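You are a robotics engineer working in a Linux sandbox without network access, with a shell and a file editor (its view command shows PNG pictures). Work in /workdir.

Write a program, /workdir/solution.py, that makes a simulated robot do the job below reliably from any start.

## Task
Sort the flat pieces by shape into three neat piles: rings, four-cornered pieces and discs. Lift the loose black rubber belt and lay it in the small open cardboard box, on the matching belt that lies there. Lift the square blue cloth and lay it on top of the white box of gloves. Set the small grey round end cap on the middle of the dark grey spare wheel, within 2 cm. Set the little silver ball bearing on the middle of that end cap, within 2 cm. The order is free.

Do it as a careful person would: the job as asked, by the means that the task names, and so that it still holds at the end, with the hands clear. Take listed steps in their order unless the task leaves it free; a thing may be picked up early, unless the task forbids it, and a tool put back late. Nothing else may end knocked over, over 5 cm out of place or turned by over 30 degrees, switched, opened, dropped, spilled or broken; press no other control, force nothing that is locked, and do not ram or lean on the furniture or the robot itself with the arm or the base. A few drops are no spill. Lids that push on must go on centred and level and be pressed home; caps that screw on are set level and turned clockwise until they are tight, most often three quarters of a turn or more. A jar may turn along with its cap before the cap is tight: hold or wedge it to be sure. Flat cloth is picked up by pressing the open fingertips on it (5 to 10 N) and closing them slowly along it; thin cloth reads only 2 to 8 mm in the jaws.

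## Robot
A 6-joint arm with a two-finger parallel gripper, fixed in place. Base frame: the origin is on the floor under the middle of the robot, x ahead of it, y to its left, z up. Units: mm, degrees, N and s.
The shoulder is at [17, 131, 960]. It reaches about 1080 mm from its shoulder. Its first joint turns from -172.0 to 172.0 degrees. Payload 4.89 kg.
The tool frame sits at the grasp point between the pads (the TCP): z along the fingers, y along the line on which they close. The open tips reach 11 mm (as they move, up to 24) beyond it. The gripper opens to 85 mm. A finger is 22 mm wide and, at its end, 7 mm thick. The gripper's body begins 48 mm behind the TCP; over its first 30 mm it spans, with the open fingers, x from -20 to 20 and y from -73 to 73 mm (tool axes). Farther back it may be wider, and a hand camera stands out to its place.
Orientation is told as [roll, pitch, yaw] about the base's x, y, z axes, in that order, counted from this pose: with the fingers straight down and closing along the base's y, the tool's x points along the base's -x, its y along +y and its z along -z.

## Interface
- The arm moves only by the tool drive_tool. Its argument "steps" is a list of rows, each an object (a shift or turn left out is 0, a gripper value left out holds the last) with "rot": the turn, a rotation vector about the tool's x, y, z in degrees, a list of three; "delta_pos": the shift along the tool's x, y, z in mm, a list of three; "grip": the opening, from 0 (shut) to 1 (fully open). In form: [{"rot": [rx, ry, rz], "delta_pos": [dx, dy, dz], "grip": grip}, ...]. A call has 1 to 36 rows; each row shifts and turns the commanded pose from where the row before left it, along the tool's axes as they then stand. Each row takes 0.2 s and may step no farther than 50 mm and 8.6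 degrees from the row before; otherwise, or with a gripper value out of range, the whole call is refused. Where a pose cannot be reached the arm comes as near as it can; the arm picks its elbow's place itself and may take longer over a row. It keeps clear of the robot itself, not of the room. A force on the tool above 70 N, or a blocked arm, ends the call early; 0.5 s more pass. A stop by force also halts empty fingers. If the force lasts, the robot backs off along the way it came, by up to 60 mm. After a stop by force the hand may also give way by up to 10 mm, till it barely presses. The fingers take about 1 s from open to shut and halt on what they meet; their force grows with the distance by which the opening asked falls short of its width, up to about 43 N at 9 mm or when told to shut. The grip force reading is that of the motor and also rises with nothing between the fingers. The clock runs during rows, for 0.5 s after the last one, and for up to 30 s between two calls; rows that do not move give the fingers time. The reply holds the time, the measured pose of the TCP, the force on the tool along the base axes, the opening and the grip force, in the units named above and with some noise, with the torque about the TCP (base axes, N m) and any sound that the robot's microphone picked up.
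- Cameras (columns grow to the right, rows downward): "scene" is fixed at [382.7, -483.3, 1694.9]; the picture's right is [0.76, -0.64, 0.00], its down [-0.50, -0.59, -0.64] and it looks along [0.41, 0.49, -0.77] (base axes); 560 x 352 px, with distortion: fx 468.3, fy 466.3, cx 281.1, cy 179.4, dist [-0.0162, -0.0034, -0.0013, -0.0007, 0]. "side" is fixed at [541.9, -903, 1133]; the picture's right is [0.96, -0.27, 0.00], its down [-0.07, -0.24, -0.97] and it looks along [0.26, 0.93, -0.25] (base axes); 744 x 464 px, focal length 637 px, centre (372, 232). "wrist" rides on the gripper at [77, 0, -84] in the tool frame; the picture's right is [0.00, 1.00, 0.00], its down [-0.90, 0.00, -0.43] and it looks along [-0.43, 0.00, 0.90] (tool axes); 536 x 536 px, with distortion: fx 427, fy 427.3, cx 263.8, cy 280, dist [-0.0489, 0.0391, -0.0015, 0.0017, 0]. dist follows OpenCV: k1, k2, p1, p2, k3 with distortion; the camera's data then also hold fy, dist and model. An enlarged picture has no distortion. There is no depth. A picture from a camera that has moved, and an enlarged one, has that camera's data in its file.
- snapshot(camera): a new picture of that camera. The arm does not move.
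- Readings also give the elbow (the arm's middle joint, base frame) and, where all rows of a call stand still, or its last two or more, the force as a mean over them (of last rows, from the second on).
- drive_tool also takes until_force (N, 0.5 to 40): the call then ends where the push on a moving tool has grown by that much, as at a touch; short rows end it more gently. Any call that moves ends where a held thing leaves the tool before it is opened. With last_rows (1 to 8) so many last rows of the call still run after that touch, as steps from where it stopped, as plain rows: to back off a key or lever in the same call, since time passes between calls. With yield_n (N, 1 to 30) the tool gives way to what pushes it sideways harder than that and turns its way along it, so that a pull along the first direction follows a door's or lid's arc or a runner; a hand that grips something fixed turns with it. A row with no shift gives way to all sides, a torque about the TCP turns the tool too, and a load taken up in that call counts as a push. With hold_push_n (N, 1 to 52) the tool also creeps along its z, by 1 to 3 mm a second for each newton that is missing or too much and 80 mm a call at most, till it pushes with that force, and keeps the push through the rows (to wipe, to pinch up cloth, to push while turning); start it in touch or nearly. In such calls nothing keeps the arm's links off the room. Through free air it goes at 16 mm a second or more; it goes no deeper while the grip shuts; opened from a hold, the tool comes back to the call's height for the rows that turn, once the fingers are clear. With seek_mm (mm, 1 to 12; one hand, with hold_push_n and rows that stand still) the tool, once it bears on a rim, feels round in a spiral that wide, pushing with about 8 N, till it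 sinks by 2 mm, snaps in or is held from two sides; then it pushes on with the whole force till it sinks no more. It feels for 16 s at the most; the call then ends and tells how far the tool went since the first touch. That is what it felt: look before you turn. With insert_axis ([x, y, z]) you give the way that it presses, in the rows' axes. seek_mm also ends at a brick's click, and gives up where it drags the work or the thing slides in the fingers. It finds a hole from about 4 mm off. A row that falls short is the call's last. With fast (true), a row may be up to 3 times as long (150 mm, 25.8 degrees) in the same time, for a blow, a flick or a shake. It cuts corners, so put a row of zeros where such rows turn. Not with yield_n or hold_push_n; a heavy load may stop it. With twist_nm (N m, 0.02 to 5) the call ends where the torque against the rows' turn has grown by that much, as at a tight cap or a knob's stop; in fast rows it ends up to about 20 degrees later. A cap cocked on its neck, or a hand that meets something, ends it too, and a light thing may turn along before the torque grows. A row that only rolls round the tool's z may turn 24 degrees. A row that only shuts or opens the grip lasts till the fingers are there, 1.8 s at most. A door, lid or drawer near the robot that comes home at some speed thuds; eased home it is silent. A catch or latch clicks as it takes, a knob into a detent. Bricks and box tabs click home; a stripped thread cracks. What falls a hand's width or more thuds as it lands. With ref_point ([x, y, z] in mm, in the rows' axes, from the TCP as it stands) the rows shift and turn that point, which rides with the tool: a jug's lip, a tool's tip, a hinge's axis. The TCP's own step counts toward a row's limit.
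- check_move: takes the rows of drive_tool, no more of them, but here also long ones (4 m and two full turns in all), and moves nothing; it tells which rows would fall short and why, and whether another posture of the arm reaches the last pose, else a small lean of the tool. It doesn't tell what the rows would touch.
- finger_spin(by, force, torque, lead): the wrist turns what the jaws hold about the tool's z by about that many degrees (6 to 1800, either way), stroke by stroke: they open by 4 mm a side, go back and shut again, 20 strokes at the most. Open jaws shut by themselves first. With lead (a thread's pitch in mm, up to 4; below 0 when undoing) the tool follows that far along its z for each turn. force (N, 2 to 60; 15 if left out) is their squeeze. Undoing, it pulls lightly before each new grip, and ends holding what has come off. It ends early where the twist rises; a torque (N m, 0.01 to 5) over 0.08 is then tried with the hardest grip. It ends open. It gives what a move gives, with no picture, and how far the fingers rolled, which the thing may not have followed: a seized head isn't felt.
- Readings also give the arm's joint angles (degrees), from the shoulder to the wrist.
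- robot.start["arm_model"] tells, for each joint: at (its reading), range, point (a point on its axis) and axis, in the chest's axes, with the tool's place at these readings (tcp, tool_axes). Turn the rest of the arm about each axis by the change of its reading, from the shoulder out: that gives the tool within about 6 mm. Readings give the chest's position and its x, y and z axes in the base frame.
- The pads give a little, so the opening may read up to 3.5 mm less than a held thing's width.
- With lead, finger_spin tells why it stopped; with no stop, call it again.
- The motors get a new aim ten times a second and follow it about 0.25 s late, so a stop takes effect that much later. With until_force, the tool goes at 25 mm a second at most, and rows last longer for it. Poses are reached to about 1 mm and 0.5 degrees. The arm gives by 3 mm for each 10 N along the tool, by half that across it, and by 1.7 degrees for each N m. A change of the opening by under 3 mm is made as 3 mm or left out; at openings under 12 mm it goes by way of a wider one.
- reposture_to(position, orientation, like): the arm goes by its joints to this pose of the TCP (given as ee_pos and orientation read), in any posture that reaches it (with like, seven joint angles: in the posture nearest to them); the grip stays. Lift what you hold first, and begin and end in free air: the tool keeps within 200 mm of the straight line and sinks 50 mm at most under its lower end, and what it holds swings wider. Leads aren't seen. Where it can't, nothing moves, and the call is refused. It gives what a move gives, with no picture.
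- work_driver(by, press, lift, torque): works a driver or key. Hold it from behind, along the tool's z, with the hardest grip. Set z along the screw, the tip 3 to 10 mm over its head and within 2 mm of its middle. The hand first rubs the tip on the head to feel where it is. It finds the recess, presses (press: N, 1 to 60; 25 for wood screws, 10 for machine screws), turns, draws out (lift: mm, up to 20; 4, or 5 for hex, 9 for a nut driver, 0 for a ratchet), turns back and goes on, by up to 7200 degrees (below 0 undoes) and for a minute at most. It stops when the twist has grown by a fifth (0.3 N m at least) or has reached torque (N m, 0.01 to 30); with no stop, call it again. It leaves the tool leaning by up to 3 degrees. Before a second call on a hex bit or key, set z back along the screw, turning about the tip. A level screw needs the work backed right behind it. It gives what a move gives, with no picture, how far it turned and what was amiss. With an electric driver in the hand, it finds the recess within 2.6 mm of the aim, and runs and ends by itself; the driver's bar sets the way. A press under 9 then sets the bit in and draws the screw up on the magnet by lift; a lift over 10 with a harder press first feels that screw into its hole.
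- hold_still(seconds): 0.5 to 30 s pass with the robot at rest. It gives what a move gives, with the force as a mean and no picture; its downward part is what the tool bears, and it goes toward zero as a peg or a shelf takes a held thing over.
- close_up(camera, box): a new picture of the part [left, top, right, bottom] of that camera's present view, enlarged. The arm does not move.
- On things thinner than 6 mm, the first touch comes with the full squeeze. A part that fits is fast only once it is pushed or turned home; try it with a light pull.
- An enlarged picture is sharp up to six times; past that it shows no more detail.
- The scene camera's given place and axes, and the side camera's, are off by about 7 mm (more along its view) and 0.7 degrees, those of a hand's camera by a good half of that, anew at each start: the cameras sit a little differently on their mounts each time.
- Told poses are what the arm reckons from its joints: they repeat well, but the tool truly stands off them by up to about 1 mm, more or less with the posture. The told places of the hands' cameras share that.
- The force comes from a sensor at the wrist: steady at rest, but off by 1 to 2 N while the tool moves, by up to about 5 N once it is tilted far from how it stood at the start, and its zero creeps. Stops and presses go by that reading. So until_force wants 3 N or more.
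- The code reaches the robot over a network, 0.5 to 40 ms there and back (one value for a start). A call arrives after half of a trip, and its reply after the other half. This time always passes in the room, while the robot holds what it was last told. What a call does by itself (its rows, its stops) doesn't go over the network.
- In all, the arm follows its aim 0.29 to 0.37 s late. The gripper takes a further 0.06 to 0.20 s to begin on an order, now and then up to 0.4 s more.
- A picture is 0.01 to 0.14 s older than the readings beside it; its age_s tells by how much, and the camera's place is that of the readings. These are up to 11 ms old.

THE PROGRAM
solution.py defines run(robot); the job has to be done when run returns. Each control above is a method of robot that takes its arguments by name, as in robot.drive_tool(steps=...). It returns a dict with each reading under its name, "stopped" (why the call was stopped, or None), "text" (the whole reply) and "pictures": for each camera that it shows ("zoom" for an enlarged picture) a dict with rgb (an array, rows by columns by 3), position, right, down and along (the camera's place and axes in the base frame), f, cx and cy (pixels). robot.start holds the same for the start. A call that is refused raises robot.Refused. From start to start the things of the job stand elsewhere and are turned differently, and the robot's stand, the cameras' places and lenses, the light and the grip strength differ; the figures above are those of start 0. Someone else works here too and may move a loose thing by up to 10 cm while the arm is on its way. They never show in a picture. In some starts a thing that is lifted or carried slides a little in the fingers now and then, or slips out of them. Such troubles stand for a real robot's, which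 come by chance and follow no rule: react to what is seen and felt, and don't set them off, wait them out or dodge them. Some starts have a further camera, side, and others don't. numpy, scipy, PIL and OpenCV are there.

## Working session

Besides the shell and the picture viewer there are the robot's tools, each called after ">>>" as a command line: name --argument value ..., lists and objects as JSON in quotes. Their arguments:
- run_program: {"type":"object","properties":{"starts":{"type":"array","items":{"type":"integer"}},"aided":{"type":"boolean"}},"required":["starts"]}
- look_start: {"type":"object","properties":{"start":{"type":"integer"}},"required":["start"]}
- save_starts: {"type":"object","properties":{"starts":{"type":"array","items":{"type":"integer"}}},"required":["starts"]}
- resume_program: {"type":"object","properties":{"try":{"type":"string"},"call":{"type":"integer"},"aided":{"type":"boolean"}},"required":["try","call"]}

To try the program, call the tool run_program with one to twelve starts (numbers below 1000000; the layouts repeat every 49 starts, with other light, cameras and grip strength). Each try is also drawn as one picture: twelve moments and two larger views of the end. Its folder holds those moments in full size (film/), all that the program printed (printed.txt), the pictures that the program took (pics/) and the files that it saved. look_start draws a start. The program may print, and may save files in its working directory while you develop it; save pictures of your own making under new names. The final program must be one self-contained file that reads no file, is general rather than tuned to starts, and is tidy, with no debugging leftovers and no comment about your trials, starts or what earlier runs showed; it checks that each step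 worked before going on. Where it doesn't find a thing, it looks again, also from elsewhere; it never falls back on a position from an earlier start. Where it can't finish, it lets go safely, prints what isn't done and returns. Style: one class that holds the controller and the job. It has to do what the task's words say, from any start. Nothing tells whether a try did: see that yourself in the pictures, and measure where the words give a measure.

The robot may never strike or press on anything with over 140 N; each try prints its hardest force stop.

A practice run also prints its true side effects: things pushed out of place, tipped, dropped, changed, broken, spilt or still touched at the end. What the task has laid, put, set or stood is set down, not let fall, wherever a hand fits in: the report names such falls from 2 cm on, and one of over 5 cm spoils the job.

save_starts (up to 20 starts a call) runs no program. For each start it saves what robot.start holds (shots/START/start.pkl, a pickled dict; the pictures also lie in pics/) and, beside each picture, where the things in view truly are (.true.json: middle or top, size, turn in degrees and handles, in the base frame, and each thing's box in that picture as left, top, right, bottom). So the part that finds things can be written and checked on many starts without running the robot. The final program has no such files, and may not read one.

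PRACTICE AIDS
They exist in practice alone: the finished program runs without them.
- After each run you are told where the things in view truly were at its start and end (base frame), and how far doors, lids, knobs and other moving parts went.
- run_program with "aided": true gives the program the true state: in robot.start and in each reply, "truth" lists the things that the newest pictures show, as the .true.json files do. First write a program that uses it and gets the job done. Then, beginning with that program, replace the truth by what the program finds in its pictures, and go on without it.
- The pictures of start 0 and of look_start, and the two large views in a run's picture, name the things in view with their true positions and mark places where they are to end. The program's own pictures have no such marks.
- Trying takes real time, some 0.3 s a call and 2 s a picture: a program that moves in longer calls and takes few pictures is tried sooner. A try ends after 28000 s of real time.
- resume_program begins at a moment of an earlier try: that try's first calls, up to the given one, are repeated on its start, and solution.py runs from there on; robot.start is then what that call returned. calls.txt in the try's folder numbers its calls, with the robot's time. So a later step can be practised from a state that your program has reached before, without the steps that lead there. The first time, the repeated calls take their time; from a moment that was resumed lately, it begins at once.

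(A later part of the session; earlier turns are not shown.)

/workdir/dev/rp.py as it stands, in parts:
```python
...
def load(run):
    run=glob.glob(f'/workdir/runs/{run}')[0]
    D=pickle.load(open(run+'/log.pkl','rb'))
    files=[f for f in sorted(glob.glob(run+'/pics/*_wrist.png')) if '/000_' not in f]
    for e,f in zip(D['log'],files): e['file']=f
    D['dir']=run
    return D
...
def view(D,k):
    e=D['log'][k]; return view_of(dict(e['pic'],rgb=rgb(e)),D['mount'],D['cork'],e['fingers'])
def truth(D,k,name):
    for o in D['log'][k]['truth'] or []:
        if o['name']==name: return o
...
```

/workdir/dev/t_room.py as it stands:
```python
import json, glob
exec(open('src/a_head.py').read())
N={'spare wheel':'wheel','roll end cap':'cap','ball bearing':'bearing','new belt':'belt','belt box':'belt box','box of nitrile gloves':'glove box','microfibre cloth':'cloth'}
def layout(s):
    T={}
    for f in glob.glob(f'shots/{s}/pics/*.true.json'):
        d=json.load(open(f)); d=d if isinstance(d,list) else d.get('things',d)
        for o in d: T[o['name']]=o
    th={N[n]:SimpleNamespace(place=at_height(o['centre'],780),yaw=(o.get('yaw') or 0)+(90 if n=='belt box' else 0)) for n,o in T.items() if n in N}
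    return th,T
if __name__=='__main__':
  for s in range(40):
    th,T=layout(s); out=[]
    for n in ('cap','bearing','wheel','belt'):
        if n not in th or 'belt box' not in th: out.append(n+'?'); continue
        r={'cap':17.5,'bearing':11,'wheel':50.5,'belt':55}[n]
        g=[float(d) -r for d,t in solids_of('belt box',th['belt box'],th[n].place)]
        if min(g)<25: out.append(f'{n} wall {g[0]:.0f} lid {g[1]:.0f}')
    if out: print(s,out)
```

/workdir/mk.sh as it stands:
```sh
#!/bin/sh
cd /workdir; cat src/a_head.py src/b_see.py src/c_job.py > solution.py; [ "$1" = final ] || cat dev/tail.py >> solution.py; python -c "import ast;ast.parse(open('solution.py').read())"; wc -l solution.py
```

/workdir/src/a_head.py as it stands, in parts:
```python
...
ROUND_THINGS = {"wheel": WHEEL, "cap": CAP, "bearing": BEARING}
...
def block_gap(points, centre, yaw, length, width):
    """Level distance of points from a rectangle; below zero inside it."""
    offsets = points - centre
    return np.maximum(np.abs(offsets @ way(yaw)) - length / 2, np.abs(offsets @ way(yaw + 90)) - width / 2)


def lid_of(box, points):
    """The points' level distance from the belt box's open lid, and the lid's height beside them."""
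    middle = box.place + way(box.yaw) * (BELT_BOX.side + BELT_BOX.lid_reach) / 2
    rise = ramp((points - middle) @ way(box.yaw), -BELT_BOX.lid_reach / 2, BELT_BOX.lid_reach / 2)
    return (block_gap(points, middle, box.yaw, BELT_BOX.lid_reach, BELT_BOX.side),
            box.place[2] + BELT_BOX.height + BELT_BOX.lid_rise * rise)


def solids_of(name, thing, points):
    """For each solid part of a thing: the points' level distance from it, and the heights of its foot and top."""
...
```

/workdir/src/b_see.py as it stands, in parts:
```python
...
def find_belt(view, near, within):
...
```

```bash
cd /workdir; (OMP_NUM_THREADS=1 python dev/t_all.py 'belt box' '020_*' 130 40 > v/o1.txt &  OMP_NUM_THREADS=1 python dev/t_all.py 'belt box' '026_*' 130 40 > v/o2.txt; wait); cat v/o1.txt v/o2.txt | sed -E 's/ [0-4]:[0-9.]+\([^)]*\)//g'
```

```text
020_start0 5:0.58(1/0) 6:0.54(1/0) 7:0.68(1/0) 8:0.82(1/0) 9:0.48(2/0) 10:0.60(0/0) 11:0.82(1/0) 24:0.82(0/0) | bad [(0.0, 29), (0.13, 3)] 15s
020_start10 7:0.48(11/179) 8:0.83(1/1) 10:0.61(1/1) 11:0.87(1/1) 24:0.87(1/1) | bad [(0.0, 28), (0.0, 29)] 15s
020_start11 7:0.38(4/-90) 8:0.88(1/0) 10:0.62(1/0) 11:0.87(1/0) 24:0.88(1/0) | bad [(0.01, 12), (0.05, 9)] 16s
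020_start13 7:0.58(4/1) 8:0.87(2/-1) 10:0.58(2/1) 11:0.84(2/-1) 24:0.84(2/1) | bad [(0.01, 9), (0.04, 2)] 15s
020_start14 8:0.77(2/1) 10:0.53(1/-179) 11:0.83(2/1) 24:0.83(1/1) | bad [(0.0, 28), (0.0, 29)] 15s
020_start3 8:0.88(2/-1) 10:0.60(2/1) 11:0.87(2/-1) 24:0.88(2/-1) | bad [(0.07, 6), (0.21, 5)] 16s
020_start5 7:0.47(2/-89) 8:0.87(3/1) 10:0.62(1/1) 11:0.88(1/1) 24:0.88(1/1) | bad [(0.0, 28), (0.0, 29)] 15s
020_start6 7:0.52(0/0) 8:0.82(2/0) 10:0.61(2/0) 11:0.84(2/0) 24:0.85(1/0) | bad [(0.01, 6), (0.03, 12)] 16s
020_start7 7:0.40(3/1) 8:0.82(2/-1) 10:0.61(2/-1) 11:0.85(2/-1) 24:0.85(2/-1) | bad [(0.0, 29), (0.02, 2)] 16s
020_start8 7:0.42(1/0) 8:0.87(2/0) 10:0.61(2/0) 11:0.85(1/0) 24:0.85(1/0) | bad [(0.01, 9), (0.04, 5)] 16s
026_start21 8:0.84(3/0) 10:0.54(1/0) 11:0.87(3/0) 21:0.87(2/0) | bad [(0.0, 24), (0.08, 7)] 13s
026_start23 8:0.87(2/1) 10:0.60(1/1) 11:0.58(2/-1) 12:0.60(2/1) 13:0.85(2/1) 23:0.85(2/1) | bad [(0.02, 9), (0.04, 2)] 14s
026_start24 5:0.56(1/1) 6:0.42(2/1) 7:0.64(0/1) 8:0.86(1/1) 10:0.57(1/1) 11:0.59(2/1) 12:0.59(1/1) 13:0.87(2/1) 23:0.86(2/1) | bad [(0.03, 3), (0.18, 9)] 14s
026_start25 5:0.46(0/0) 6:0.60(1/0) 7:0.67(0/0) 8:0.87(0/0) 10:0.61(0/0) 11:0.58(0/0) 12:0.56(0/0) 13:0.88(1/0) 23:0.88(1/0) | bad [(0.0, 25), (0.0, 26)] 14s
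026_start26 7:0.61(3/-1) 8:0.86(1/-1) 10:0.63(1/-1) 11:0.57(1/-1) 12:0.60(1/1) 13:0.88(1/-1) 23:0.88(1/-1) | bad [(0.01, 24), (0.01, 25)] 14s
026_start27 7:0.31(1/93) 8:0.86(1/1) 10:0.59(1/1) 11:0.87(1/-1) 21:0.88(1/-1) | bad [(0.0, 24), (0.18, 2)] 13s
026_start31 8:0.86(0/-1) 10:0.68(1/-1) 11:0.90(1/-1) 21:0.90(1/-1) | bad [(0.13, 2), (0.15, 4)] 13s
026_start32 7:0.45(3/-90) 8:0.83(2/0) 10:0.70(2/0) 11:0.81(1/0) 21:0.82(1/0) | bad [(0.06, 2), (0.11, 0)] 13s
026_start400007 8:0.84(1/0) 10:0.59(1/0) 11:0.87(1/0) 21:0.87(1/0) | bad [(0.03, 7), (0.22, 3)] 13s
026_start58 5:0.62(2/0) 6:0.64(2/0) 7:0.65(0/0) 8:0.87(1/0) 10:0.62(1/0) 11:0.86(1/0) 15:0.63(4/-90) 16:0.51(1/0) 17:0.50(0/0) 20:0.84(0/0) 21:0.87(0/0) 22:0.63(1/0) 24:0.70(1/0) 25:0.82(1/0) 26:0.61(0/0) 31:0.83(2/0) 32:0.69(1/0) 34:0.78(2/0) 35:0.83(3/0) | bad [(0.17, 3), (0.17, 19)] 21s
026_start83 7:0.58(2/-179) 8:0.87(1/-1) 10:0.66(2/-1) 11:0.86(1/1) 21:0.85(1/-1) | bad [(0.0, 24), (0.13, 2)] 13s
```

```bash
cd /workdir; ./mk.sh; rm -rf src_v2; cp -r src src_v2
```

```text
1149 solution.py
```

>>> run_program --starts '[22,58,28,29,30,33,35,36,37,38,39]' --aided true

```text
start 22: the program ran to its end; ended at 199 s after 118 calls; force stops 0; side effects: none; picture: runs/027_start22/film.png
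truly, at the start (base frame, mm): roll end cap middle [633.0, 119.0, 788.0], turned -16.0 degrees; spare wheel middle [772.0, 269.0, 791.0], turned -45.0 degrees; ball bearing middle [691.0, -65.0, 783.0], turned 164.0 degrees; new belt middle [825.0, 400.0, 786.0]; belt box middle [552.0, 270.0, 796.0], turned 13.0 degrees; microfibre cloth middle [632.0, -202.0, 783.0], its own corners [[512.0, -90.0, 783.0], [519.0, -314.0, 784.0], [745.0, -309.0, 783.0], [738.0, -85.0, 784.0]], 100% lying open; box of nitrile gloves middle [831.0, -77.0, 813.0], turned -91.0 degrees; brown cordless drill middle [886.0, -386.0, 916.0], turned 25.0 degrees
truly, at the end (base frame, mm): roll end cap middle [770.0, 269.0, 811.0], turned 20.0 degrees; spare wheel middle [772.0, 269.0, 791.0], turned -45.0 degrees; ball bearing middle [770.0, 269.0, 822.0], turned 87.0 degrees; new belt middle [547.0, 271.0, 801.0]; belt box middle [552.0, 270.0, 796.0], turned 13.0 degrees; microfibre cloth middle [826.0, -75.0, 850.0], its own corners [[857.0, -45.0, 849.0], [725.0, -35.0, 814.0], [732.0, -51.0, 814.0], [885.0, -174.0, 850.0]], 52% lying open; box of nitrile gloves middle [831.0, -77.0, 813.0], turned -91.0 degrees; drill clutch ring middle [952.0, -356.0, 978.0], turned to 60.0 degrees (shut 0.0, open 120.0); drill chuck middle [981.0, -342.0, 978.0], turned to 0.0 degrees (shut 0.0, open 360.0); sole plate screw middle [1012.0, -6.0, 828.0], turned -90.0 degrees; drill trigger middle [923.0, -369.0, 934.0], slid to -0.0 (shut 0.0, open 8.0); brown cordless drill middle [886.0, -386.0, 916.0], turned 25.0 degrees; sole plate screw middle [1070.0, 3.0, 852.0], turned -90.0 degrees; worn bristle barrel middle [1036.0, 141.0, 820.0], turned to -0.0 degrees (shut 0.0, open 360.0);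 brown-band battery middle [905.0, -377.0, 811.0], turned 25.0 degrees
truly, parts that move: drill trigger slides from 0 (shut) to 8 (open) mm: -0 at the start, -0 to -0 on the way, -0 at the end; drill clutch ring turns from 0 (shut) to 120 (open) degrees: 60 at the start, 60 to 60 on the way, 60 at the end; yellow direction slider slides from -5 (shut) to 5 (open) mm: 0 at the start, 0 to 0 on the way, 0 at the end; belt box lid turns from 0 (shut) to 150 (open) degrees: 150 at the start, 150 to 150 on the way, 150 at the end; worn bristle barrel turns from 0 (shut) to 360 (open) degrees: -0 at the start, -0 to -0 on the way, -0 at the end; white height cam turns from 0 (shut) to 180 (open) degrees: 0 at the start, 0 to 0 on the way, 0 at the end; new bristle barrel turns from 0 (shut) to 360 (open) degrees: 0 at the start, 0 to 0 on the way, 0 at the end; drill chuck turns from 0 (shut) to 360 (open) degrees: 0 at the start, 0 to 0 on the way, 0 at the end
All four steps are done and checked.
198s 25 pictures

start 58: the program ran to its end; ended at 224 s after 140 calls; force stops 0; side effects: none; picture: runs/027_start58/film.png
truly, at the start (base frame, mm): roll end cap middle [743.0, -51.0, 788.0], turned -154.0 degrees; spare wheel middle [871.0, 142.0, 791.0], turned 128.0 degrees; ball bearing middle [646.0, 186.0, 783.0], turned 163.0 degrees; new belt middle [925.0, 350.0, 786.0]; belt box middle [670.0, 310.0, 796.0], turned 146.0 degrees; microfibre cloth middle [732.0, -252.0, 783.0], its own corners [[612.0, -140.0, 783.0], [618.0, -364.0, 784.0], [845.0, -359.0, 783.0], [838.0, -135.0, 784.0]], 100% lying open; box of nitrile gloves middle [959.0, -181.0, 813.0], turned -80.0 degrees; belt box lid middle [604.0, 212.0, 845.0],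 turned to 150.0 degrees (shut 0.0, open 150.0); boxed belt middle [670.0, 310.0, 790.0]
truly, at the end (base frame, mm): roll end cap middle [870.0, 141.0, 811.0], turned -170.0 degrees; spare wheel middle [871.0, 142.0, 791.0], turned 128.0 degrees; ball bearing middle [870.0, 141.0, 822.0], turned -156.0 degrees; new belt middle [668.0, 306.0, 804.0]; belt box middle [670.0, 310.0, 796.0], turned 146.0 degrees; microfibre cloth middle [958.0, -180.0, 850.0], its own corners [[978.0, -147.0, 849.0], [865.0, -138.0, 800.0], [868.0, -213.0, 814.0], [998.0, -200.0, 848.0]], 53% lying open; box of nitrile gloves middle [959.0, -181.0, 813.0], turned -80.0 degrees; drill clutch ring middle [1052.0, -406.0, 978.0], turned to 60.0 degrees (shut 0.0, open 120.0); drill chuck middle [1081.0, -393.0, 978.0], turned to 0.0 degrees (shut 0.0, open 360.0); yellow direction slider middle [1009.0, -426.0, 951.0], slid to 0.0 (shut -5.0, open 5.0); drill trigger middle [1023.0, -420.0, 934.0], slid to -0.0 (shut 0.0, open 8.0); brown cordless drill middle [986.0, -437.0, 916.0], turned 25.0 degrees; sole plate screw middle [1112.0, -56.0, 828.0], turned -90.0 degrees; brown-band battery middle [1005.0, -428.0, 811.0], turned 25.0 degrees; black pen torch middle [1186.0, -250.0, 791.0], turned -90.0 degrees
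truly, parts that move: belt box lid turns from 0 (shut) to 150 (open) degrees: 150 at the start, 150 to 150 on the way, 150 at the end; worn bristle barrel turns from 0 (shut) to 360 (open) degrees: -0 at the start, -0 to -0 on the way, -0 at the end; white height cam turns from 0 (shut) to 180 (open) degrees: 0 at the start, 0 to 0 on the way, 0 at the end; west vacuum wheel turns from 0 (shut) to 360 (open) degrees: -0 at the start, -0 to -0 on the way, -0 at the end; yellow direction slider slides from -5 (shut) to 5 (open) mm: 0 at the start, 0 to 0 on the way, 0 at the end; drill clutch ring turns from 0 (shut) to 120 (open) degrees: 60 at the start, 60 to 60 on the way, 60 at the end; drill chuck turns from 0 (shut) to 360 (open) degrees: 0 at the start, 0 to 0 on the way, 0 at the end; drill trigger slides from 0 (shut) to 8 (open) mm: -0 at the start, -0 to -0 on the way, -0 at the end
114s search bearing
All four steps are done and checked.
224s 29 pictures

start 28: the program ran to its end; ended at 192 s after 118 calls; force stops 0; side effects: none; picture: runs/027_start28/film.png
truly, at the start (base frame, mm): roll end cap middle [813.0, 380.0, 788.0], turned 83.0 degrees; spare wheel middle [890.0, 40.0, 791.0], turned 88.0 degrees; ball bearing middle [641.0, -56.0, 783.0], turned 161.0 degrees; new belt middle [925.0, 400.0, 786.0]; belt box middle [666.0, 467.0, 796.0], turned 67.0 degrees; microfibre cloth middle [732.0, -202.0, 783.0], its own corners [[612.0, -90.0, 783.0], [618.0, -314.0, 784.0], [845.0, -309.0, 783.0], [838.0, -85.0, 784.0]], 100% lying open; box of nitrile gloves middle [950.0, -150.0, 813.0], turned -90.0 degrees; belt box lid middle [557.0, 514.0, 845.0], turned to 150.0 degrees (shut 0.0, open 150.0); boxed belt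 middle [666.0, 467.0, 790.0]
truly, at the end (base frame, mm): roll end cap middle [887.0, 39.0, 811.0], turned 92.0 degrees; spare wheel middle [890.0, 40.0, 791.0], turned 88.0 degrees; ball bearing middle [888.0, 39.0, 822.0], turned 161.0 degrees; new belt middle [669.0, 463.0, 801.0]; belt box middle [666.0, 467.0, 796.0], turned 67.0 degrees; microfibre cloth middle [945.0, -144.0, 850.0], its own corners [[978.0, -125.0, 849.0], [875.0, -86.0, 790.0], [835.0, -149.0, 834.0], [997.0, -141.0, 849.0]], 49% lying open; box of nitrile gloves middle [950.0, -150.0, 813.0], turned -90.0 degrees; drill clutch ring middle [1052.0, -356.0, 978.0], turned to 60.0 degrees (shut 0.0, open 120.0); yellow direction slider middle [1009.0, -376.0, 951.0], slid to 0.0 (shut -5.0, open 5.0); drill chuck middle [1081.0, -343.0, 978.0], turned to 0.0 degrees (shut 0.0, open 360.0); brown cordless drill middle [986.0, -387.0, 916.0], turned 25.0 degrees; drill trigger middle [1023.0, -370.0, 934.0], slid to -0.0 (shut 0.0, open 8.0); brown-band battery middle [1005.0, -378.0, 811.0], turned 25.0 degrees; black pen torch middle [1186.0, -200.0, 791.0], turned -90.0 degrees
truly, parts that move: belt box lid turns from 0 (shut) to 150 (open) degrees: 150 at the start, 150 to 150 on the way, 150 at the end; worn bristle barrel turns from 0 (shut) to 360 (open) degrees: -0 at the start, -0 to -0 on the way, -0 at the end; white height cam turns from 0 (shut) to 180 (open) degrees: 0 at the start, 0 to 0 on the way, 0 at the end; west vacuum wheel turns from 0 (shut) to 360 (open) degrees: -0 at the start, -0 to -0 on the way, -0 at the end; drill trigger slides from 0 (shut) to 8 (open) mm: -0 at the start, -0 to -0 on the way, -0 at the end; drill chuck turns from 0 (shut) to 360 (open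) degrees: 0 at the start, 0 to 0 on the way, 0 at the end; east vacuum wheel turns from 0 (shut) to 360 (open) degrees: 0 at the start, 0 to 0 on the way, 0 at the end; drill clutch ring turns from 0 (shut) to 120 (open) degrees: 60 at the start, 60 to 60 on the way, 60 at the end
All four steps are done and checked.
192s 25 pictures

start 29: the program ran to its end; ended at 201 s after 118 calls; force stops 0; side effects: none; picture: runs/027_start29/film.png
truly, at the start (base frame, mm): roll end cap middle [565.0, 164.0, 788.0], turned 34.0 degrees; spare wheel middle [941.0, 211.0, 791.0], turned 79.0 degrees; ball bearing middle [579.0, -72.0, 783.0], turned 126.0 degrees; new belt middle [875.0, 350.0, 786.0]; belt box middle [807.0, 500.0, 796.0], turned -76.0 degrees; microfibre cloth middle [682.0, -252.0, 783.0], its own corners [[562.0, -140.0, 783.0], [568.0, -364.0, 784.0], [795.0, -359.0, 783.0], [788.0, -135.0, 784.0]], 100% lying open; box of nitrile gloves middle [919.0, -113.0, 813.0], turned 2.0 degrees
truly, at the end (base frame, mm): roll end cap middle [938.0, 211.0, 811.0], turned 13.0 degrees; spare wheel middle [941.0, 211.0, 791.0], turned 79.0 degrees; ball bearing middle [939.0, 211.0, 822.0], turned 138.0 degrees; new belt middle [805.0, 502.0, 804.0]; belt box middle [807.0, 500.0, 796.0], turned -76.0 degrees; microfibre cloth middle [912.0, -110.0, 855.0], its own corners [[935.0, -88.0, 849.0], [793.0, -65.0, 850.0], [803.0, -89.0, 851.0], [937.0, -144.0, 849.0]], 53% lying open; box of nitrile gloves middle [919.0, -113.0, 813.0], turned 2.0 degrees; sole plate screw middle [1062.0, -56.0, 828.0], turned -90.0 degrees; drill clutch ring middle [1002.0, -406.0, 978.0], turned to 60.0 degrees (shut 0.0, open 120.0);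 drill chuck middle [1031.0, -393.0, 978.0], turned to 0.0 degrees (shut 0.0, open 360.0); sole plate screw middle [1120.0, -47.0, 852.0], turned -90.0 degrees; drill trigger middle [973.0, -420.0, 934.0], slid to -0.0 (shut 0.0, open 8.0); brown cordless drill middle [936.0, -437.0, 916.0], turned 25.0 degrees; worn bristle barrel middle [1086.0, 91.0, 820.0], turned to -0.0 degrees (shut 0.0, open 360.0); sole plate screw middle [1120.0, 138.0, 851.0], turned -90.0 degrees; black sole plate middle [1162.0, 100.0, 861.0], turned -90.0 degrees
truly, parts that move: belt box lid turns from 0 (shut) to 150 (open) degrees: 150 at the start, 150 to 150 on the way, 150 at the end; worn bristle barrel turns from 0 (shut) to 360 (open) degrees: -0 at the start, -0 to -0 on the way, -0 at the end; white height cam turns from 0 (shut) to 180 (open) degrees: 0 at the start, 0 to 0 on the way, 0 at the end; new bristle barrel turns from 0 (shut) to 360 (open) degrees: 0 at the start, 0 to 0 on the way, 0 at the end; west vacuum wheel turns from 0 (shut) to 360 (open) degrees: -0 at the start, -0 to -0 on the way, -0 at the end; east vacuum wheel turns from 0 (shut) to 360 (open) degrees: 0 at the start, 0 to 0 on the way, 0 at the end; drill trigger slides from 0 (shut) to 8 (open) mm: -0 at the start, -0 to -0 on the way, -0 at the end; drill clutch ring turns from 0 (shut) to 120 (open) degrees: 60 at the start, 60 to 60 on the way, 60 at the end
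All four steps are done and checked.
201s 25 pictures

start 30: the program ran to its end; ended at 194 s after 118 calls; force stops 0; side effects: none; picture: runs/027_start30/film.png
truly, at the start (base frame, mm): roll end cap middle [581.0, 172.0, 788.0], turned 78.0 degrees; spare wheel middle [711.0, 182.0, 791.0], turned 157.0 degrees; ball bearing middle [664.0, 27.0, 783.0], turned -30.0 degrees; new belt middle [825.0, 400.0, 786.0]; belt box middle [541.0, 546.0, 796.0], turned 176.0 degrees; microfibre cloth middle [632.0, -202.0, 783.0], its own corners [[512.0, -90.0, 783.0], [519.0, -314.0, 784.0], [745.0, -309.0, 783.0], [738.0, -85.0, 784.0]], 100% lying open; box of nitrile gloves middle [906.0, -132.0, 813.0], turned -87.0 degrees; belt box lid middle [532.0, 428.0, 845.0], turned to 150.0 degrees (shut 0.0, open 150.0); boxed belt middle [541.0, 546.0, 790.0]
truly, at the end (base frame, mm): roll end cap middle [709.0, 184.0, 811.0], turned 106.0 degrees; spare wheel middle [711.0, 182.0, 791.0], turned 157.0 degrees; ball bearing middle [710.0, 185.0, 822.0], turned -7.0 degrees; new belt middle [543.0, 543.0, 804.0]; belt box middle [541.0, 546.0, 796.0], turned 176.0 degrees; microfibre cloth middle [903.0, -122.0, 849.0], its own corners [[926.0, -104.0, 849.0], [822.0, -57.0, 796.0], [796.0, -155.0, 836.0], [954.0, -112.0, 849.0]], 52% lying open; box of nitrile gloves middle [906.0, -132.0, 813.0], turned -87.0 degrees; drill clutch ring middle [952.0, -356.0, 978.0], turned to 60.0 degrees (shut 0.0, open 120.0); drill chuck middle [981.0, -342.0, 978.0], turned to 0.0 degrees (shut 0.0, open 360.0); drill trigger middle [923.0, -369.0, 934.0], slid to -0.0 (shut 0.0, open 8.0); brown cordless drill middle [886.0, -386.0, 916.0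], turned 25.0 degrees; sole plate screw middle [1012.0, -6.0, 828.0], turned -90.0 degrees; brown-band battery middle [905.0, -377.0, 811.0], turned 25.0 degrees; black pen torch middle [1086.0, -200.0, 791.0], turned -90.0 degrees; worn bristle barrel middle [1036.0, 141.0, 820.0], turned to -0.0 degrees (shut 0.0, open 360.0)
truly, parts that move: belt box lid turns from 0 (shut) to 150 (open) degrees: 150 at the start, 150 to 150 on the way, 150 at the end; drill clutch ring turns from 0 (shut) to 120 (open) degrees: 60 at the start, 60 to 60 on the way, 60 at the end; yellow direction slider slides from -5 (shut) to 5 (open) mm: 0 at the start, 0 to 0 on the way, 0 at the end; drill trigger slides from 0 (shut) to 8 (open) mm: -0 at the start, -0 to -0 on the way, -0 at the end; worn bristle barrel turns from 0 (shut) to 360 (open) degrees: -0 at the start, -0 to -0 on the way, -0 at the end; white height cam turns from 0 (shut) to 180 (open) degrees: 0 at the start, 0 to 0 on the way, 0 at the end; west vacuum wheel turns from 0 (shut) to 360 (open) degrees: -0 at the start, -0 to -0 on the way, -0 at the end; drill chuck turns from 0 (shut) to 360 (open) degrees: 0 at the start, 0 to 0 on the way, 0 at the end
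All four steps are done and checked.
194s 25 pictures

start 33: the program ran to its end; ended at 196 s after 118 calls; force stops 0; side effects: none; picture: runs/027_start33/film.png
truly, at the start (base frame, mm): roll end cap middle [622.0, 331.0, 788.0], turned 179.0 degrees; spare wheel middle [947.0, 148.0, 791.0], turned -47.0 degrees; ball bearing middle [601.0, 283.0, 783.0], turned 170.0 degrees; new belt middle [875.0, 450.0, 786.0]; belt box middle [681.0, 705.0, 796.0], turned -153.0 degrees; microfibre cloth middle [682.0, -152.0, 783.0], its own corners [[562.0, -40.0, 783.0], [569.0, -264.0, 784.0], [795.0, -259.0, 783.0], [788.0, -35.0, 784.0]], 100% lying open; box of nitrile gloves middle [912.0, -163.0, 813.0], turned 0.0 degrees; brown cordless drill middle [936.0, -336.0, 916.0], turned 25.0 degrees; drill clutch ring middle [1002.0, -306.0, 978.0], turned to 60.0 degrees (shut 0.0, open 120.0); brown-band battery middle [955.0, -327.0, 811.0], turned 25.0 degrees; drill chuck middle [1031.0, -292.0, 978.0], turned to 0.0 degrees (shut 0.0, open 360.0)
truly, at the end (base frame, mm): roll end cap middle [947.0, 146.0, 811.0], turned 99.0 degrees; spare wheel middle [947.0, 148.0, 791.0], turned -47.0 degrees; ball bearing middle [948.0, 147.0, 822.0], turned 165.0 degrees; new belt middle [681.0, 701.0, 804.0]; belt box middle [681.0, 705.0, 796.0], turned -153.0 degrees; microfibre cloth middle [910.0, -157.0, 854.0], its own corners [[937.0, -151.0, 849.0], [798.0, -86.0, 838.0], [795.0, -188.0, 858.0], [948.0, -172.0, 848.0]], 59% lying open; box of nitrile gloves middle [912.0, -163.0, 813.0], turned 0.0 degrees; drill clutch ring middle [1002.0, -306.0, 978.0], turned to 60.0 degrees (shut 0.0, open 120.0); drill chuck middle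 [1031.0, -292.0, 978.0], turned to 0.0 degrees (shut 0.0, open 360.0); brown cordless drill middle [936.0, -336.0, 916.0], turned 25.0 degrees; brown-band battery middle [955.0, -327.0, 811.0], turned 25.0 degrees; sole plate screw middle [1062.0, 44.0, 828.0], turned -90.0 degrees; sole plate screw middle [1120.0, 53.0, 852.0], turned -90.0 degrees; black pen torch middle [1136.0, -150.0, 791.0], turned -90.0 degrees; piece of grit middle [909.0, -448.0, 782.0], turned -90.0 degrees
truly, parts that move: drill clutch ring turns from 0 (shut) to 120 (open) degrees: 60 at the start, 60 to 60 on the way, 60 at the end; drill chuck turns from 0 (shut) to 360 (open) degrees: 0 at the start, 0 to 0 on the way, 0 at the end; belt box lid turns from 0 (shut) to 150 (open) degrees: 150 at the start, 150 to 150 on the way, 150 at the end; worn bristle barrel turns from 0 (shut) to 360 (open) degrees: -0 at the start, -0 to -0 on the way, -0 at the end; white height cam turns from 0 (shut) to 180 (open) degrees: 0 at the start, 0 to 0 on the way, 0 at the end; west vacuum wheel turns from 0 (shut) to 360 (open) degrees: -0 at the start, -0 to -0 on the way, -0 at the end; new bristle barrel turns from 0 (shut) to 360 (open) degrees: 0 at the start, 0 to 0 on the way, 0 at the end; east vacuum wheel turns from 0 (shut) to 360 (open) degrees: 0 at the start, 0 to 0 on the way, 0 at the end
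All four steps are done and checked.
196s 25 pictures

start 35: the program ran to its end; ended at 202 s after 118 calls; force stops 0; side effects: none; picture: runs/027_start35/film.png
truly, at the start (base frame, mm): roll end cap middle [666.0, 338.0, 788.0], turned 56.0 degrees; spare wheel middle [853.0, 188.0, 791.0], turned -118.0 degrees; ball bearing middle [676.0, 276.0, 783.0], turned 149.0 degrees; new belt middle [925.0, 450.0, 786.0]; belt box middle [686.0, 643.0, 796.0], turned -93.0 degrees; microfibre cloth middle [732.0, -152.0, 783.0], its own corners [[612.0, -40.0, 783.0], [619.0, -264.0, 784.0], [845.0, -259.0, 783.0], [838.0, -35.0, 784.0]], 100% lying open; box of nitrile gloves middle [980.0, -113.0, 813.0], turned 155.0 degrees
truly, at the end (base frame, mm): roll end cap middle [852.0, 187.0, 811.0], turned 13.0 degrees; spare wheel middle [853.0, 188.0, 791.0], turned -118.0 degrees; ball bearing middle [853.0, 187.0, 822.0], turned 147.0 degrees; new belt middle [688.0, 638.0, 801.0]; belt box middle [686.0, 643.0, 796.0], turned -93.0 degrees; microfibre cloth middle [975.0, -111.0, 855.0], its own corners [[1003.0, -106.0, 849.0], [893.0, -13.0, 845.0], [883.0, -49.0, 853.0], [980.0, -156.0, 850.0]], 56% lying open; box of nitrile gloves middle [980.0, -113.0, 813.0], turned 155.0 degrees; drill clutch ring middle [1052.0, -306.0, 978.0], turned to 60.0 degrees (shut 0.0, open 120.0); yellow direction slider middle [1009.0, -326.0, 951.0], slid to 0.0 (shut -5.0, open 5.0); drill chuck middle [1081.0, -292.0, 978.0], turned to 0.0 degrees (shut 0.0, open 360.0); brown cordless drill middle [986.0, -336.0, 916.0], turned 25.0 degrees; drill trigger middle [1023.0, -319.0, 934.0], slid to -0.0 (shut 0.0, open 8.0); sole plate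 screw middle [1112.0, 44.0, 828.0], turned -90.0 degrees; brown-band battery middle [1005.0, -327.0, 811.0], turned 25.0 degrees; black pen torch middle [1186.0, -150.0, 791.0], turned -90.0 degrees
truly, parts that move: belt box lid turns from 0 (shut) to 150 (open) degrees: 150 at the start, 150 to 150 on the way, 150 at the end; worn bristle barrel turns from 0 (shut) to 360 (open) degrees: -0 at the start, -0 to -0 on the way, -0 at the end; white height cam turns from 0 (shut) to 180 (open) degrees: 0 at the start, 0 to 0 on the way, 0 at the end; west vacuum wheel turns from 0 (shut) to 360 (open) degrees: -0 at the start, -0 to -0 on the way, -0 at the end; yellow direction slider slides from -5 (shut) to 5 (open) mm: 0 at the start, 0 to 0 on the way, 0 at the end; drill trigger slides from 0 (shut) to 8 (open) mm: -0 at the start, -0 to -0 on the way, -0 at the end; drill clutch ring turns from 0 (shut) to 120 (open) degrees: 60 at the start, 60 to 60 on the way, 60 at the end; drill chuck turns from 0 (shut) to 360 (open) degrees: 0 at the start, 0 to 0 on the way, 0 at the end
All four steps are done and checked.
202s 25 pictures

start 36: the program ran to its end; ended at 253 s after 175 calls; force stops 0; side effects: none; picture: runs/027_start36/film.png
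truly, at the start (base frame, mm): roll end cap middle [558.0, 291.0, 788.0], turned -156.0 degrees; spare wheel middle [824.0, 172.0, 791.0], turned -43.0 degrees; ball bearing middle [809.0, 73.0, 783.0], turned 68.0 degrees; new belt middle [875.0, 450.0, 786.0]; belt box middle [712.0, 391.0, 796.0], turned -101.0 degrees; microfibre cloth middle [682.0, -152.0, 783.0], its own corners [[562.0, -40.0, 783.0], [569.0, -264.0, 784.0], [795.0, -259.0, 783.0], [788.0, -35.0, 784.0]], 100% lying open; box of nitrile gloves middle [921.0, -36.0, 813.0], turned -83.0 degrees; boxed belt middle [712.0, 391.0, 790.0]; belt box lid middle [828.0, 369.0, 845.0], turned to 150.0 degrees (shut 0.0, open 150.0)
truly, at the end (base frame, mm): roll end cap middle [821.0, 171.0, 811.0], turned -167.0 degrees; spare wheel middle [824.0, 172.0, 791.0], turned -43.0 degrees; ball bearing middle [822.0, 171.0, 822.0], turned 80.0 degrees; new belt middle [709.0, 393.0, 804.0]; belt box middle [712.0, 391.0, 796.0], turned -101.0 degrees; microfibre cloth middle [905.0, -85.0, 851.0], its own corners [[926.0, -54.0, 849.0], [803.0, -52.0, 807.0], [823.0, -83.0, 809.0], [932.0, -120.0, 848.0]], 50% lying open; box of nitrile gloves middle [911.0, -86.0, 813.0], turned -83.0 degrees; drill clutch ring middle [1002.0, -306.0, 978.0], turned to 60.0 degrees (shut 0.0, open 120.0); drill chuck middle [1031.0, -292.0, 978.0], turned to 0.0 degrees (shut 0.0, open 360.0); drill trigger middle [973.0, -319.0, 934.0], slid to -0.0 (shut 0.0, open 8.0); brown cordless drill middle [936.0, -336.0, 916.0], turned 25.0 degrees; sole plate screw middle [1062.0, 44.0, 828.0], turned -90.0 degrees; brown-band battery middle [955.0, -327.0, 811.0], turned 25.0 degrees; black pen torch middle [1136.0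, -150.0, 791.0], turned -90.0 degrees
truly, parts that move: belt box lid turns from 0 (shut) to 150 (open) degrees: 150 at the start, 150 to 150 on the way, 150 at the end; worn bristle barrel turns from 0 (shut) to 360 (open) degrees: -0 at the start, -0 to -0 on the way, -0 at the end; white height cam turns from 0 (shut) to 180 (open) degrees: 0 at the start, 0 to 0 on the way, 0 at the end; yellow direction slider slides from -5 (shut) to 5 (open) mm: 0 at the start, 0 to 0 on the way, 0 at the end; drill trigger slides from 0 (shut) to 8 (open) mm: -0 at the start, -0 to -0 on the way, -0 at the end; drill clutch ring turns from 0 (shut) to 120 (open) degrees: 60 at the start, 60 to 60 on the way, 60 at the end; drill chuck turns from 0 (shut) to 360 (open) degrees: 0 at the start, 0 to 0 on the way, 0 at the end; east vacuum wheel turns from 0 (shut) to 360 (open) degrees: 0 at the start, 0 to 0 on the way, 0 at the end
missing ['belt']
57s search belt
missing ['belt']
missing ['belt']
116s search belt
All four steps are done and checked.
253s 44 pictures

start 37: the program ran to its end; ended at 194 s after 118 calls; force stops 0; side effects: none; picture: runs/027_start37/film.png
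truly, at the start (base frame, mm): roll end cap middle [676.0, 261.0, 788.0], turned 118.0 degrees; spare wheel middle [903.0, 221.0, 791.0], turned 14.0 degrees; ball bearing middle [754.0, 27.0, 783.0], turned 8.0 degrees; new belt middle [825.0, 400.0, 786.0]; belt box middle [722.0, 600.0, 796.0], turned 144.0 degrees; microfibre cloth middle [632.0, -202.0, 783.0], its own corners [[512.0, -90.0, 783.0], [518.0, -314.0, 784.0], [745.0, -309.0, 783.0], [738.0, -85.0, 784.0]], 100% lying open; box of nitrile gloves middle [881.0, -108.0, 813.0], turned 110.0 degrees
truly, at the end (base frame, mm): roll end cap middle [903.0, 221.0, 811.0], turned 104.0 degrees; spare wheel middle [903.0, 221.0, 791.0], turned 14.0 degrees; ball bearing middle [903.0, 220.0, 822.0], turned 37.0 degrees; new belt middle [722.0, 596.0, 804.0]; belt box middle [722.0, 600.0, 796.0], turned 144.0 degrees; microfibre cloth middle [876.0, -108.0, 851.0], its own corners [[891.0, -69.0, 849.0], [773.0, -106.0, 806.0], [785.0, -130.0, 814.0], [910.0, -133.0, 849.0]], 50% lying open; box of nitrile gloves middle [881.0, -108.0, 813.0], turned 110.0 degrees; drill clutch ring middle [952.0, -356.0, 978.0], turned to 60.0 degrees (shut 0.0, open 120.0); drill chuck middle [981.0, -343.0, 978.0], turned to 0.0 degrees (shut 0.0, open 360.0); drill trigger middle [923.0, -370.0, 934.0], slid to -0.0 (shut 0.0, open 8.0); brown cordless drill middle [886.0, -387.0, 916.0], turned 25.0 degrees; sole plate screw middle [1012.0, -6.0, 828.0], turned -90.0 degrees; sole plate screw middle [1070.0, 3.0, 852.0], turned -90.0 degrees; brown-band battery middle [905.0, -378.0, 811.0], turned 25.0 degrees; black pen torch middle [1086.0, -200.0, 791.0], turned -90.0 degrees; worn bristle barrel middle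 [1036.0, 141.0, 820.0], turned to -0.0 degrees (shut 0.0, open 360.0)
truly, parts that move: drill trigger slides from 0 (shut) to 8 (open) mm: -0 at the start, -0 to -0 on the way, -0 at the end; drill clutch ring turns from 0 (shut) to 120 (open) degrees: 60 at the start, 60 to 60 on the way, 60 at the end; yellow direction slider slides from -5 (shut) to 5 (open) mm: 0 at the start, 0 to 0 on the way, 0 at the end; belt box lid turns from 0 (shut) to 150 (open) degrees: 150 at the start, 150 to 150 on the way, 150 at the end; worn bristle barrel turns from 0 (shut) to 360 (open) degrees: -0 at the start, -0 to -0 on the way, -0 at the end; white height cam turns from 0 (shut) to 180 (open) degrees: 0 at the start, 0 to 0 on the way, 0 at the end; new bristle barrel turns from 0 (shut) to 360 (open) degrees: 0 at the start, 0 to 0 on the way, 0 at the end; west vacuum wheel turns from 0 (shut) to 360 (open) degrees: -0 at the start, -0 to -0 on the way, -0 at the end
All four steps are done and checked.
194s 25 pictures

start 38: the program ran to its end; ended at 191 s after 118 calls; force stops 0; side effects: none; picture: runs/027_start38/film.png
truly, at the start (base frame, mm): roll end cap middle [694.0, 104.0, 788.0], turned 30.0 degrees; spare wheel middle [607.0, 217.0, 791.0], turned 174.0 degrees; ball bearing middle [749.0, 24.0, 783.0], turned -44.0 degrees; new belt middle [825.0, 400.0, 786.0]; belt box middle [749.0, 573.0, 796.0], turned -66.0 degrees; microfibre cloth middle [632.0, -202.0, 783.0], its own corners [[512.0, -90.0, 783.0], [518.0, -314.0, 784.0], [745.0, -309.0, 783.0], [738.0, -85.0, 784.0]], 100% lying open; box of nitrile gloves middle [858.0, -138.0, 813.0], turned -98.0 degrees
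truly, at the end (base frame, mm): roll end cap middle [606.0, 216.0, 811.0], turned 22.0 degrees; spare wheel middle [607.0, 217.0, 791.0], turned 174.0 degrees; ball bearing middle [606.0, 217.0, 822.0], turned -9.0 degrees; new belt middle [746.0, 575.0, 804.0]; belt box middle [749.0, 573.0, 796.0], turned -66.0 degrees; microfibre cloth middle [862.0, -138.0, 845.0], its own corners [[885.0, -113.0, 849.0], [790.0, -21.0, 813.0], [758.0, -236.0, 827.0], [896.0, -144.0, 849.0]], 68% lying open; box of nitrile gloves middle [858.0, -138.0, 813.0], turned -98.0 degrees; drill clutch ring middle [952.0, -356.0, 978.0], turned to 60.0 degrees (shut 0.0, open 120.0); drill chuck middle [981.0, -343.0, 978.0], turned to 0.0 degrees (shut 0.0, open 360.0); yellow direction slider middle [909.0, -376.0, 951.0], slid to 0.0 (shut -5.0, open 5.0); drill trigger middle [923.0, -370.0, 934.0], slid to -0.0 (shut 0.0, open 8.0); brown cordless drill middle [886.0, -387.0, 916.0], turned 25.0 degrees; brown-band battery middle [905.0, -378.0, 811.0], turned 25.0 degrees; black pen torch middle [1086.0, -200.0, 791.0], turned -90.0 degrees
truly, parts that move: drill clutch ring turns from 0 (shut) to 120 (open) degrees: 60 at the start, 60 to 60 on the way, 60 at the end; yellow direction slider slides from -5 (shut) to 5 (open) mm: 0 at the start, 0 to 0 on the way, 0 at the end; drill trigger slides from 0 (shut) to 8 (open) mm: -0 at the start, -0 to -0 on the way, -0 at the end; worn bristle barrel turns from 0 (shut) to 360 (open) degrees: -0 at the start, -0 to -0 on the way, -0 at the end; belt box lid turns from 0 (shut) to 150 (open) degrees: 150 at the start, 150 to 150 on the way, 150 at the end; white height cam turns from 0 (shut) to 180 (open) degrees: 0 at the start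, 0 to 0 on the way, 0 at the end; new bristle barrel turns from 0 (shut) to 360 (open) degrees: 0 at the start, 0 to 0 on the way, 0 at the end; drill chuck turns from 0 (shut) to 360 (open) degrees: 0 at the start, 0 to 0 on the way, 0 at the end
All four steps are done and checked.
191s 25 pictures

start 39: the program ran to its end; ended at 195 s after 118 calls; force stops 0; side effects: none; picture: runs/027_start39/film.png
truly, at the start (base frame, mm): roll end cap middle [845.0, 92.0, 788.0], turned 147.0 degrees; spare wheel middle [994.0, 210.0, 791.0], turned -117.0 degrees; ball bearing middle [678.0, 128.0, 783.0], turned 16.0 degrees; new belt middle [925.0, 350.0, 786.0]; belt box middle [820.0, 524.0, 796.0], turned -144.0 degrees; microfibre cloth middle [732.0, -252.0, 783.0], its own corners [[612.0, -140.0, 783.0], [618.0, -364.0, 784.0], [845.0, -359.0, 783.0], [838.0, -135.0, 784.0]], 100% lying open; box of nitrile gloves middle [972.0, -224.0, 813.0], turned -4.0 degrees
truly, at the end (base frame, mm): roll end cap middle [992.0, 208.0, 811.0], turned 103.0 degrees; spare wheel middle [994.0, 210.0, 791.0], turned -117.0 degrees; ball bearing middle [993.0, 210.0, 822.0], turned 14.0 degrees; new belt middle [817.0, 519.0, 801.0]; belt box middle [820.0, 524.0, 796.0], turned -144.0 degrees; microfibre cloth middle [971.0, -220.0, 854.0], its own corners [[999.0, -214.0, 849.0], [863.0, -142.0, 844.0], [855.0, -243.0, 858.0], [1012.0, -240.0, 849.0]], 61% lying open; box of nitrile gloves middle [972.0, -224.0, 813.0], turned -4.0 degrees; drill clutch ring middle [1052.0, -406.0, 978.0], turned to 60.0 degrees (shut 0.0, open 120.0); yellow direction slider middle [1009.0, -426.0, 951.0], slid to 0.0 (shut -5.0, open 5.0); drill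 chuck middle [1081.0, -393.0, 978.0], turned to 0.0 degrees (shut 0.0, open 360.0); brown cordless drill middle [986.0, -437.0, 916.0], turned 25.0 degrees; drill trigger middle [1023.0, -420.0, 934.0], slid to -0.0 (shut 0.0, open 8.0); sole plate screw middle [1112.0, -56.0, 828.0], turned -90.0 degrees; brown-band battery middle [1005.0, -428.0, 811.0], turned 25.0 degrees; black pen torch middle [1186.0, -250.0, 791.0], turned -90.0 degrees
truly, parts that move: belt box lid turns from 0 (shut) to 150 (open) degrees: 150 at the start, 150 to 150 on the way, 150 at the end; worn bristle barrel turns from 0 (shut) to 360 (open) degrees: -0 at the start, -0 to -0 on the way, -0 at the end; new bristle barrel turns from 0 (shut) to 360 (open) degrees: 0 at the start, 0 to 0 on the way, 0 at the end; white height cam turns from 0 (shut) to 180 (open) degrees: 0 at the start, 0 to 0 on the way, 0 at the end; west vacuum wheel turns from 0 (shut) to 360 (open) degrees: -0 at the start, -0 to -0 on the way, -0 at the end; east vacuum wheel turns from 0 (shut) to 360 (open) degrees: 0 at the start, 0 to 0 on the way, 0 at the end; drill trigger slides from 0 (shut) to 8 (open) mm: -0 at the start, -0 to -0 on the way, -0 at the end; drill clutch ring turns from 0 (shut) to 120 (open) degrees: 60 at the start, 60 to 60 on the way, 60 at the end
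All four steps are done and checked.
194s 25 pictures
```

```bash
cd /workdir; grep -E "sight|pick_out|search|>>" runs/027_start36/trace.txt | cut -c1-170 | head -40; python - <<'EOF'
exec(open('/workdir/dev/rp.py').read().split("if __name__")[0])
D=load('027_start36')
print([(k,round(e['t']),np.round(truth(D,k,'box of nitrile gloves')['centre']).tolist()) for k,e in enumerate(D['log']) if truth(D,k,'box of nitrile gloves')])
out=[]
for k,e in enumerate(D['log'][:30]):
    b=find_belt(view(D,k),np.array([875,450,D['bench']]),20)
    if b.score>.1: out.append('%d:%.2f'%(k,b.score))
print(out)
EOF
python dev/rp.py 027_start36:3,4,8,24,25
```

```text
>> get_bearings
pick_out {'belt box': ([707.0, 388.0, 780.0], 350, 0.75), 'glove box': ([918.0, -37.0, 780.0], 96, 0.84), 'wheel': ([820.0, 171.0, 780.0], 0, 1.0), 'cap': ([557.0, 290.0,
>> box_belt
         sight belt box [712.9, 390.3, 779.6] yaw 350 score 0.87
search belt
pick_out {} missing ['belt']
pick_out {} missing ['belt']
pick_out {'belt': ([872.0, 451.0, 780.0], 0, 0.63)} missing []
         sight belt [872.7, 450.9, 779.6] yaw 0 score 0.46
search belt
         sight belt [872.9, 450.9, 779.6] yaw 0 score 0.53
         sight belt [874.4, 452.1, 779.6] yaw 0 score 0.66
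         sight belt [872.6, 450.8, 779.6] yaw 0 score 0.41
         sight belt box [712.5, 390.8, 779.6] yaw 350 score 0.60
>> check_belt
         sight belt box [711.5, 390.3, 779.6] yaw 350 score 0.85
>> set_cap
         sight cap [557.9, 291.0, 779.6] yaw 26 score 0.95
         sight wheel [822.0, 171.4, 779.6] yaw 0 score 0.78
>> check_cap
         sight wheel [821.4, 171.4, 779.6] yaw 0 score 1.00
>> set_bearing
         sight bearing [808.4, 72.6, 779.6] yaw 0 score 0.96
         sight wheel [822.5, 171.6, 779.6] yaw 0 score 0.72
>> check_bearing
         sight wheel [821.8, 171.4, 779.6] yaw 0 score 1.00
>> lay_cloth
         sight cloth [681.0, -152.5, 779.6] yaw 1 score 1.00
         sight glove box [909.6, -84.8, 779.6] yaw 98 score 0.85
         sight glove box [909.8, -84.9, 779.6] yaw 96 score 0.89
>> check_cloth
>> check_belt
         sight belt box [711.8, 390.3, 779.6] yaw 350 score 0.86
>> check_cap
         sight wheel [821.9, 171.4, 779.6] yaw 0 score 1.00
>> check_bearing
         sight wheel [821.3, 171.4, 779.6] yaw 0 score 1.00
>> check_cloth
[(0, 3, [921.0, -36.0, 813.0]), (1, 6, [921.0, -36.0, 813.0]), (2, 10, [921.0, -36.0, 813.0]), (3, 12, [921.0, -36.0, 813.0]), (4, 15, [921.0, -36.0, 813.0]), (5, 21, [921.0, -36.0, 813.0]), (6, 25, [921.0, -36.0, 813.0]), (7, 29, [921.0, -36.0, 813.0]), (8, 57, [921.0, -36.0, 813.0]), (9, 63, [921.0, -36.0, 813.0]), (10, 65, [921.0, -36.0, 813.0]), (11, 68, [921.0, -36.0, 813.0]), (12, 71, [921.0, -36.0, 813.0]), (13, 73, [921.0, -36.0, 813.0]), (14, 78, [921.0, -36.0, 813.0]), (15, 82, [921.0, -36.0, 813.0]), (16, 85, [921.0, -36.0, 813.0]), (17, 88, [921.0, -36.0, 813.0]), (18, 91, [921.0, -36.0, 813.0]), (19, 97, [921.0, -36.0, 813.0]), (20, 100, [921.0, -36.0, 813.0]), (21, 102, [921.0, -36.0, 813.0]), (22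, 106, [921.0, -36.0, 813.0]), (23, 109, [921.0, -36.0, 813.0]), (24, 116, [921.0, -36.0, 813.0]), (25, 119, [921.0, -36.0, 813.0]), (26, 123, [921.0, -36.0, 813.0]), (27, 126, [921.0, -36.0, 813.0]), (28, 140, [921.0, -36.0, 813.0]), (29, 154, [921.0, -36.0, 813.0]), (30, 157, [921.0, -36.0, 813.0]), (31, 170, [921.0, -36.0, 813.0]), (32, 179, [921.0, -36.0, 813.0]), (33, 182, [911.0, -86.0, 813.0]), (34, 193, [911.0, -86.0, 813.0]), (35, 202, [911.0, -86.0, 813.0]), (36, 206, [911.0, -86.0, 813.0]), (37, 222, [911.0, -86.0, 813.0]), (38, 224, [911.0, -86.0, 813.0]), (39, 240, [911.0, -86.0, 813.0]), (40, 244, [911.0, -86.0, 813.0]), (41, 248, [911.0, -86.0, 813.0]), (42, 250, [911.0, -86.0, 813.0]), (43, 253, [911.0, -86.0, 813.0])]
['3:0.44', '8:0.46', '10:0.45', '14:0.43', '19:0.63', '20:0.28', '24:0.46', '25:0.52', '26:0.66', '27:0.41', '28:0.18']
```

View /workdir/v/m1.png

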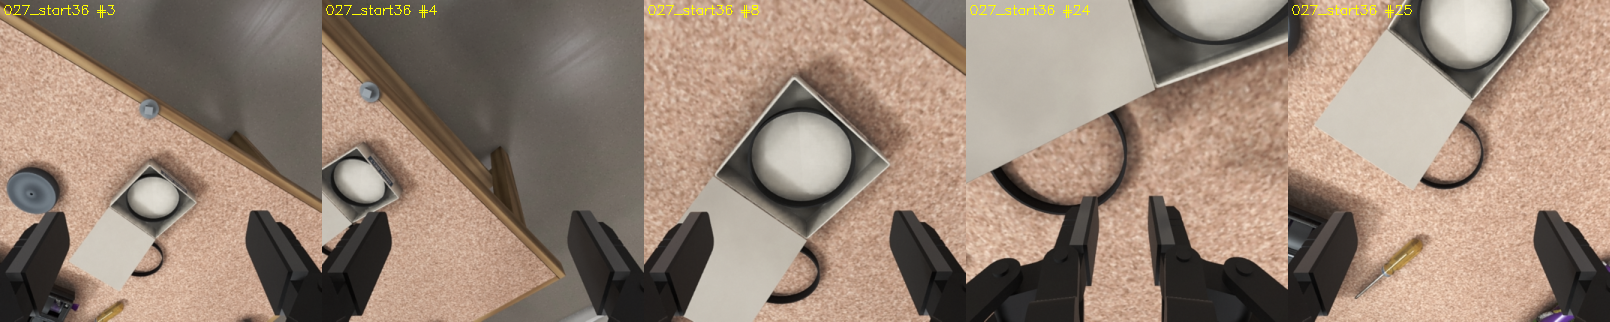

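```bash
cd /workdir; python - <<'EOF'
exec(open('/workdir/dev/t_room.py').read().split("if __name__")[0])
for n,r in {'cap':17.5,'bearing':11,'wheel':50.5,'belt':55}.items():
    L=[];W=[]
    for s in range(40):
        th,T=layout(s)
        if n in th and 'belt box' in th:
            b=th['belt box']; L.append((round(float(lid_of(b,th[n].place)[0])),s)); W.append((round(float(block_gap(th[n].place,b.place,b.yaw,125,125))-r),s))
    print(n,'centre to lid',sorted(L)[:7],'gap to wall',sorted(W)[:4])
import itertools
for a,b in itertools.combinations(['cap','bearing','wheel','belt','glove box','cloth'],2):
    G=[]
    for s in range(40):
        th,T=layout(s)
        if a in th and b in th and a in ('cap','bearing','wheel'):
            G.append((round(min(float(g) for g,_,_ in solids_of(b,th[b],th[a].place))-ROUND_THINGS[a].radius),s))
    if G: print(a,b,sorted(G)[:4])
EOF
```

```text
cap centre to lid [(17, 34), (55, 8), (64, 0), (86, 3), (101, 1), (125, 4), (130, 6)] gap to wall [(34, 2), (52, 36), (57, 19), (61, 11)]
bearing centre to lid [(-13, 9), (163, 15), (166, 3), (171, 24), (185, 16), (200, 33), (208, 0)] gap to wall [(43, 9), (113, 16), (152, 15), (160, 24)]
wheel centre to lid [(100, 1), (131, 36), (134, 24), (142, 10), (152, 22), (152, 26), (179, 32)] gap to wall [(81, 36), (101, 22), (101, 26), (106, 19)]
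belt centre to lid [(27, 36), (32, 18), (32, 39), (40, 16), (41, 8), (45, 31), (54, 32)] gap to wall [(10, 24), (18, 32), (30, 1), (31, 36)]
cap bearing [(24, 33), (34, 35), (67, 26), (69, 15)]
cap wheel [(45, 18), (59, 24), (62, 13), (62, 30)]
cap belt [(21, 12), (31, 2), (41, 28), (43, 13)]
cap glove box [(45, 24), (98, 16), (112, 9), (118, 38)]
cap cloth [(65, 16), (71, 9), (99, 24), (103, 20)]
bearing wheel [(36, 17), (39, 36), (41, 32), (43, 21)]
bearing belt [(98, 5), (107, 23), (125, 12), (131, 17)]
bearing glove box [(26, 36), (52, 37), (58, 38), (68, 22)]
bearing cloth [(14, 0), (14, 22), (16, 1), (22, 28)]
wheel belt [(13, 11), (21, 32), (35, 22), (36, 2)]
wheel glove box [(29, 6), (32, 28), (40, 15), (41, 14)]
wheel cloth [(64, 0), (65, 15), (78, 8), (79, 28)]
```

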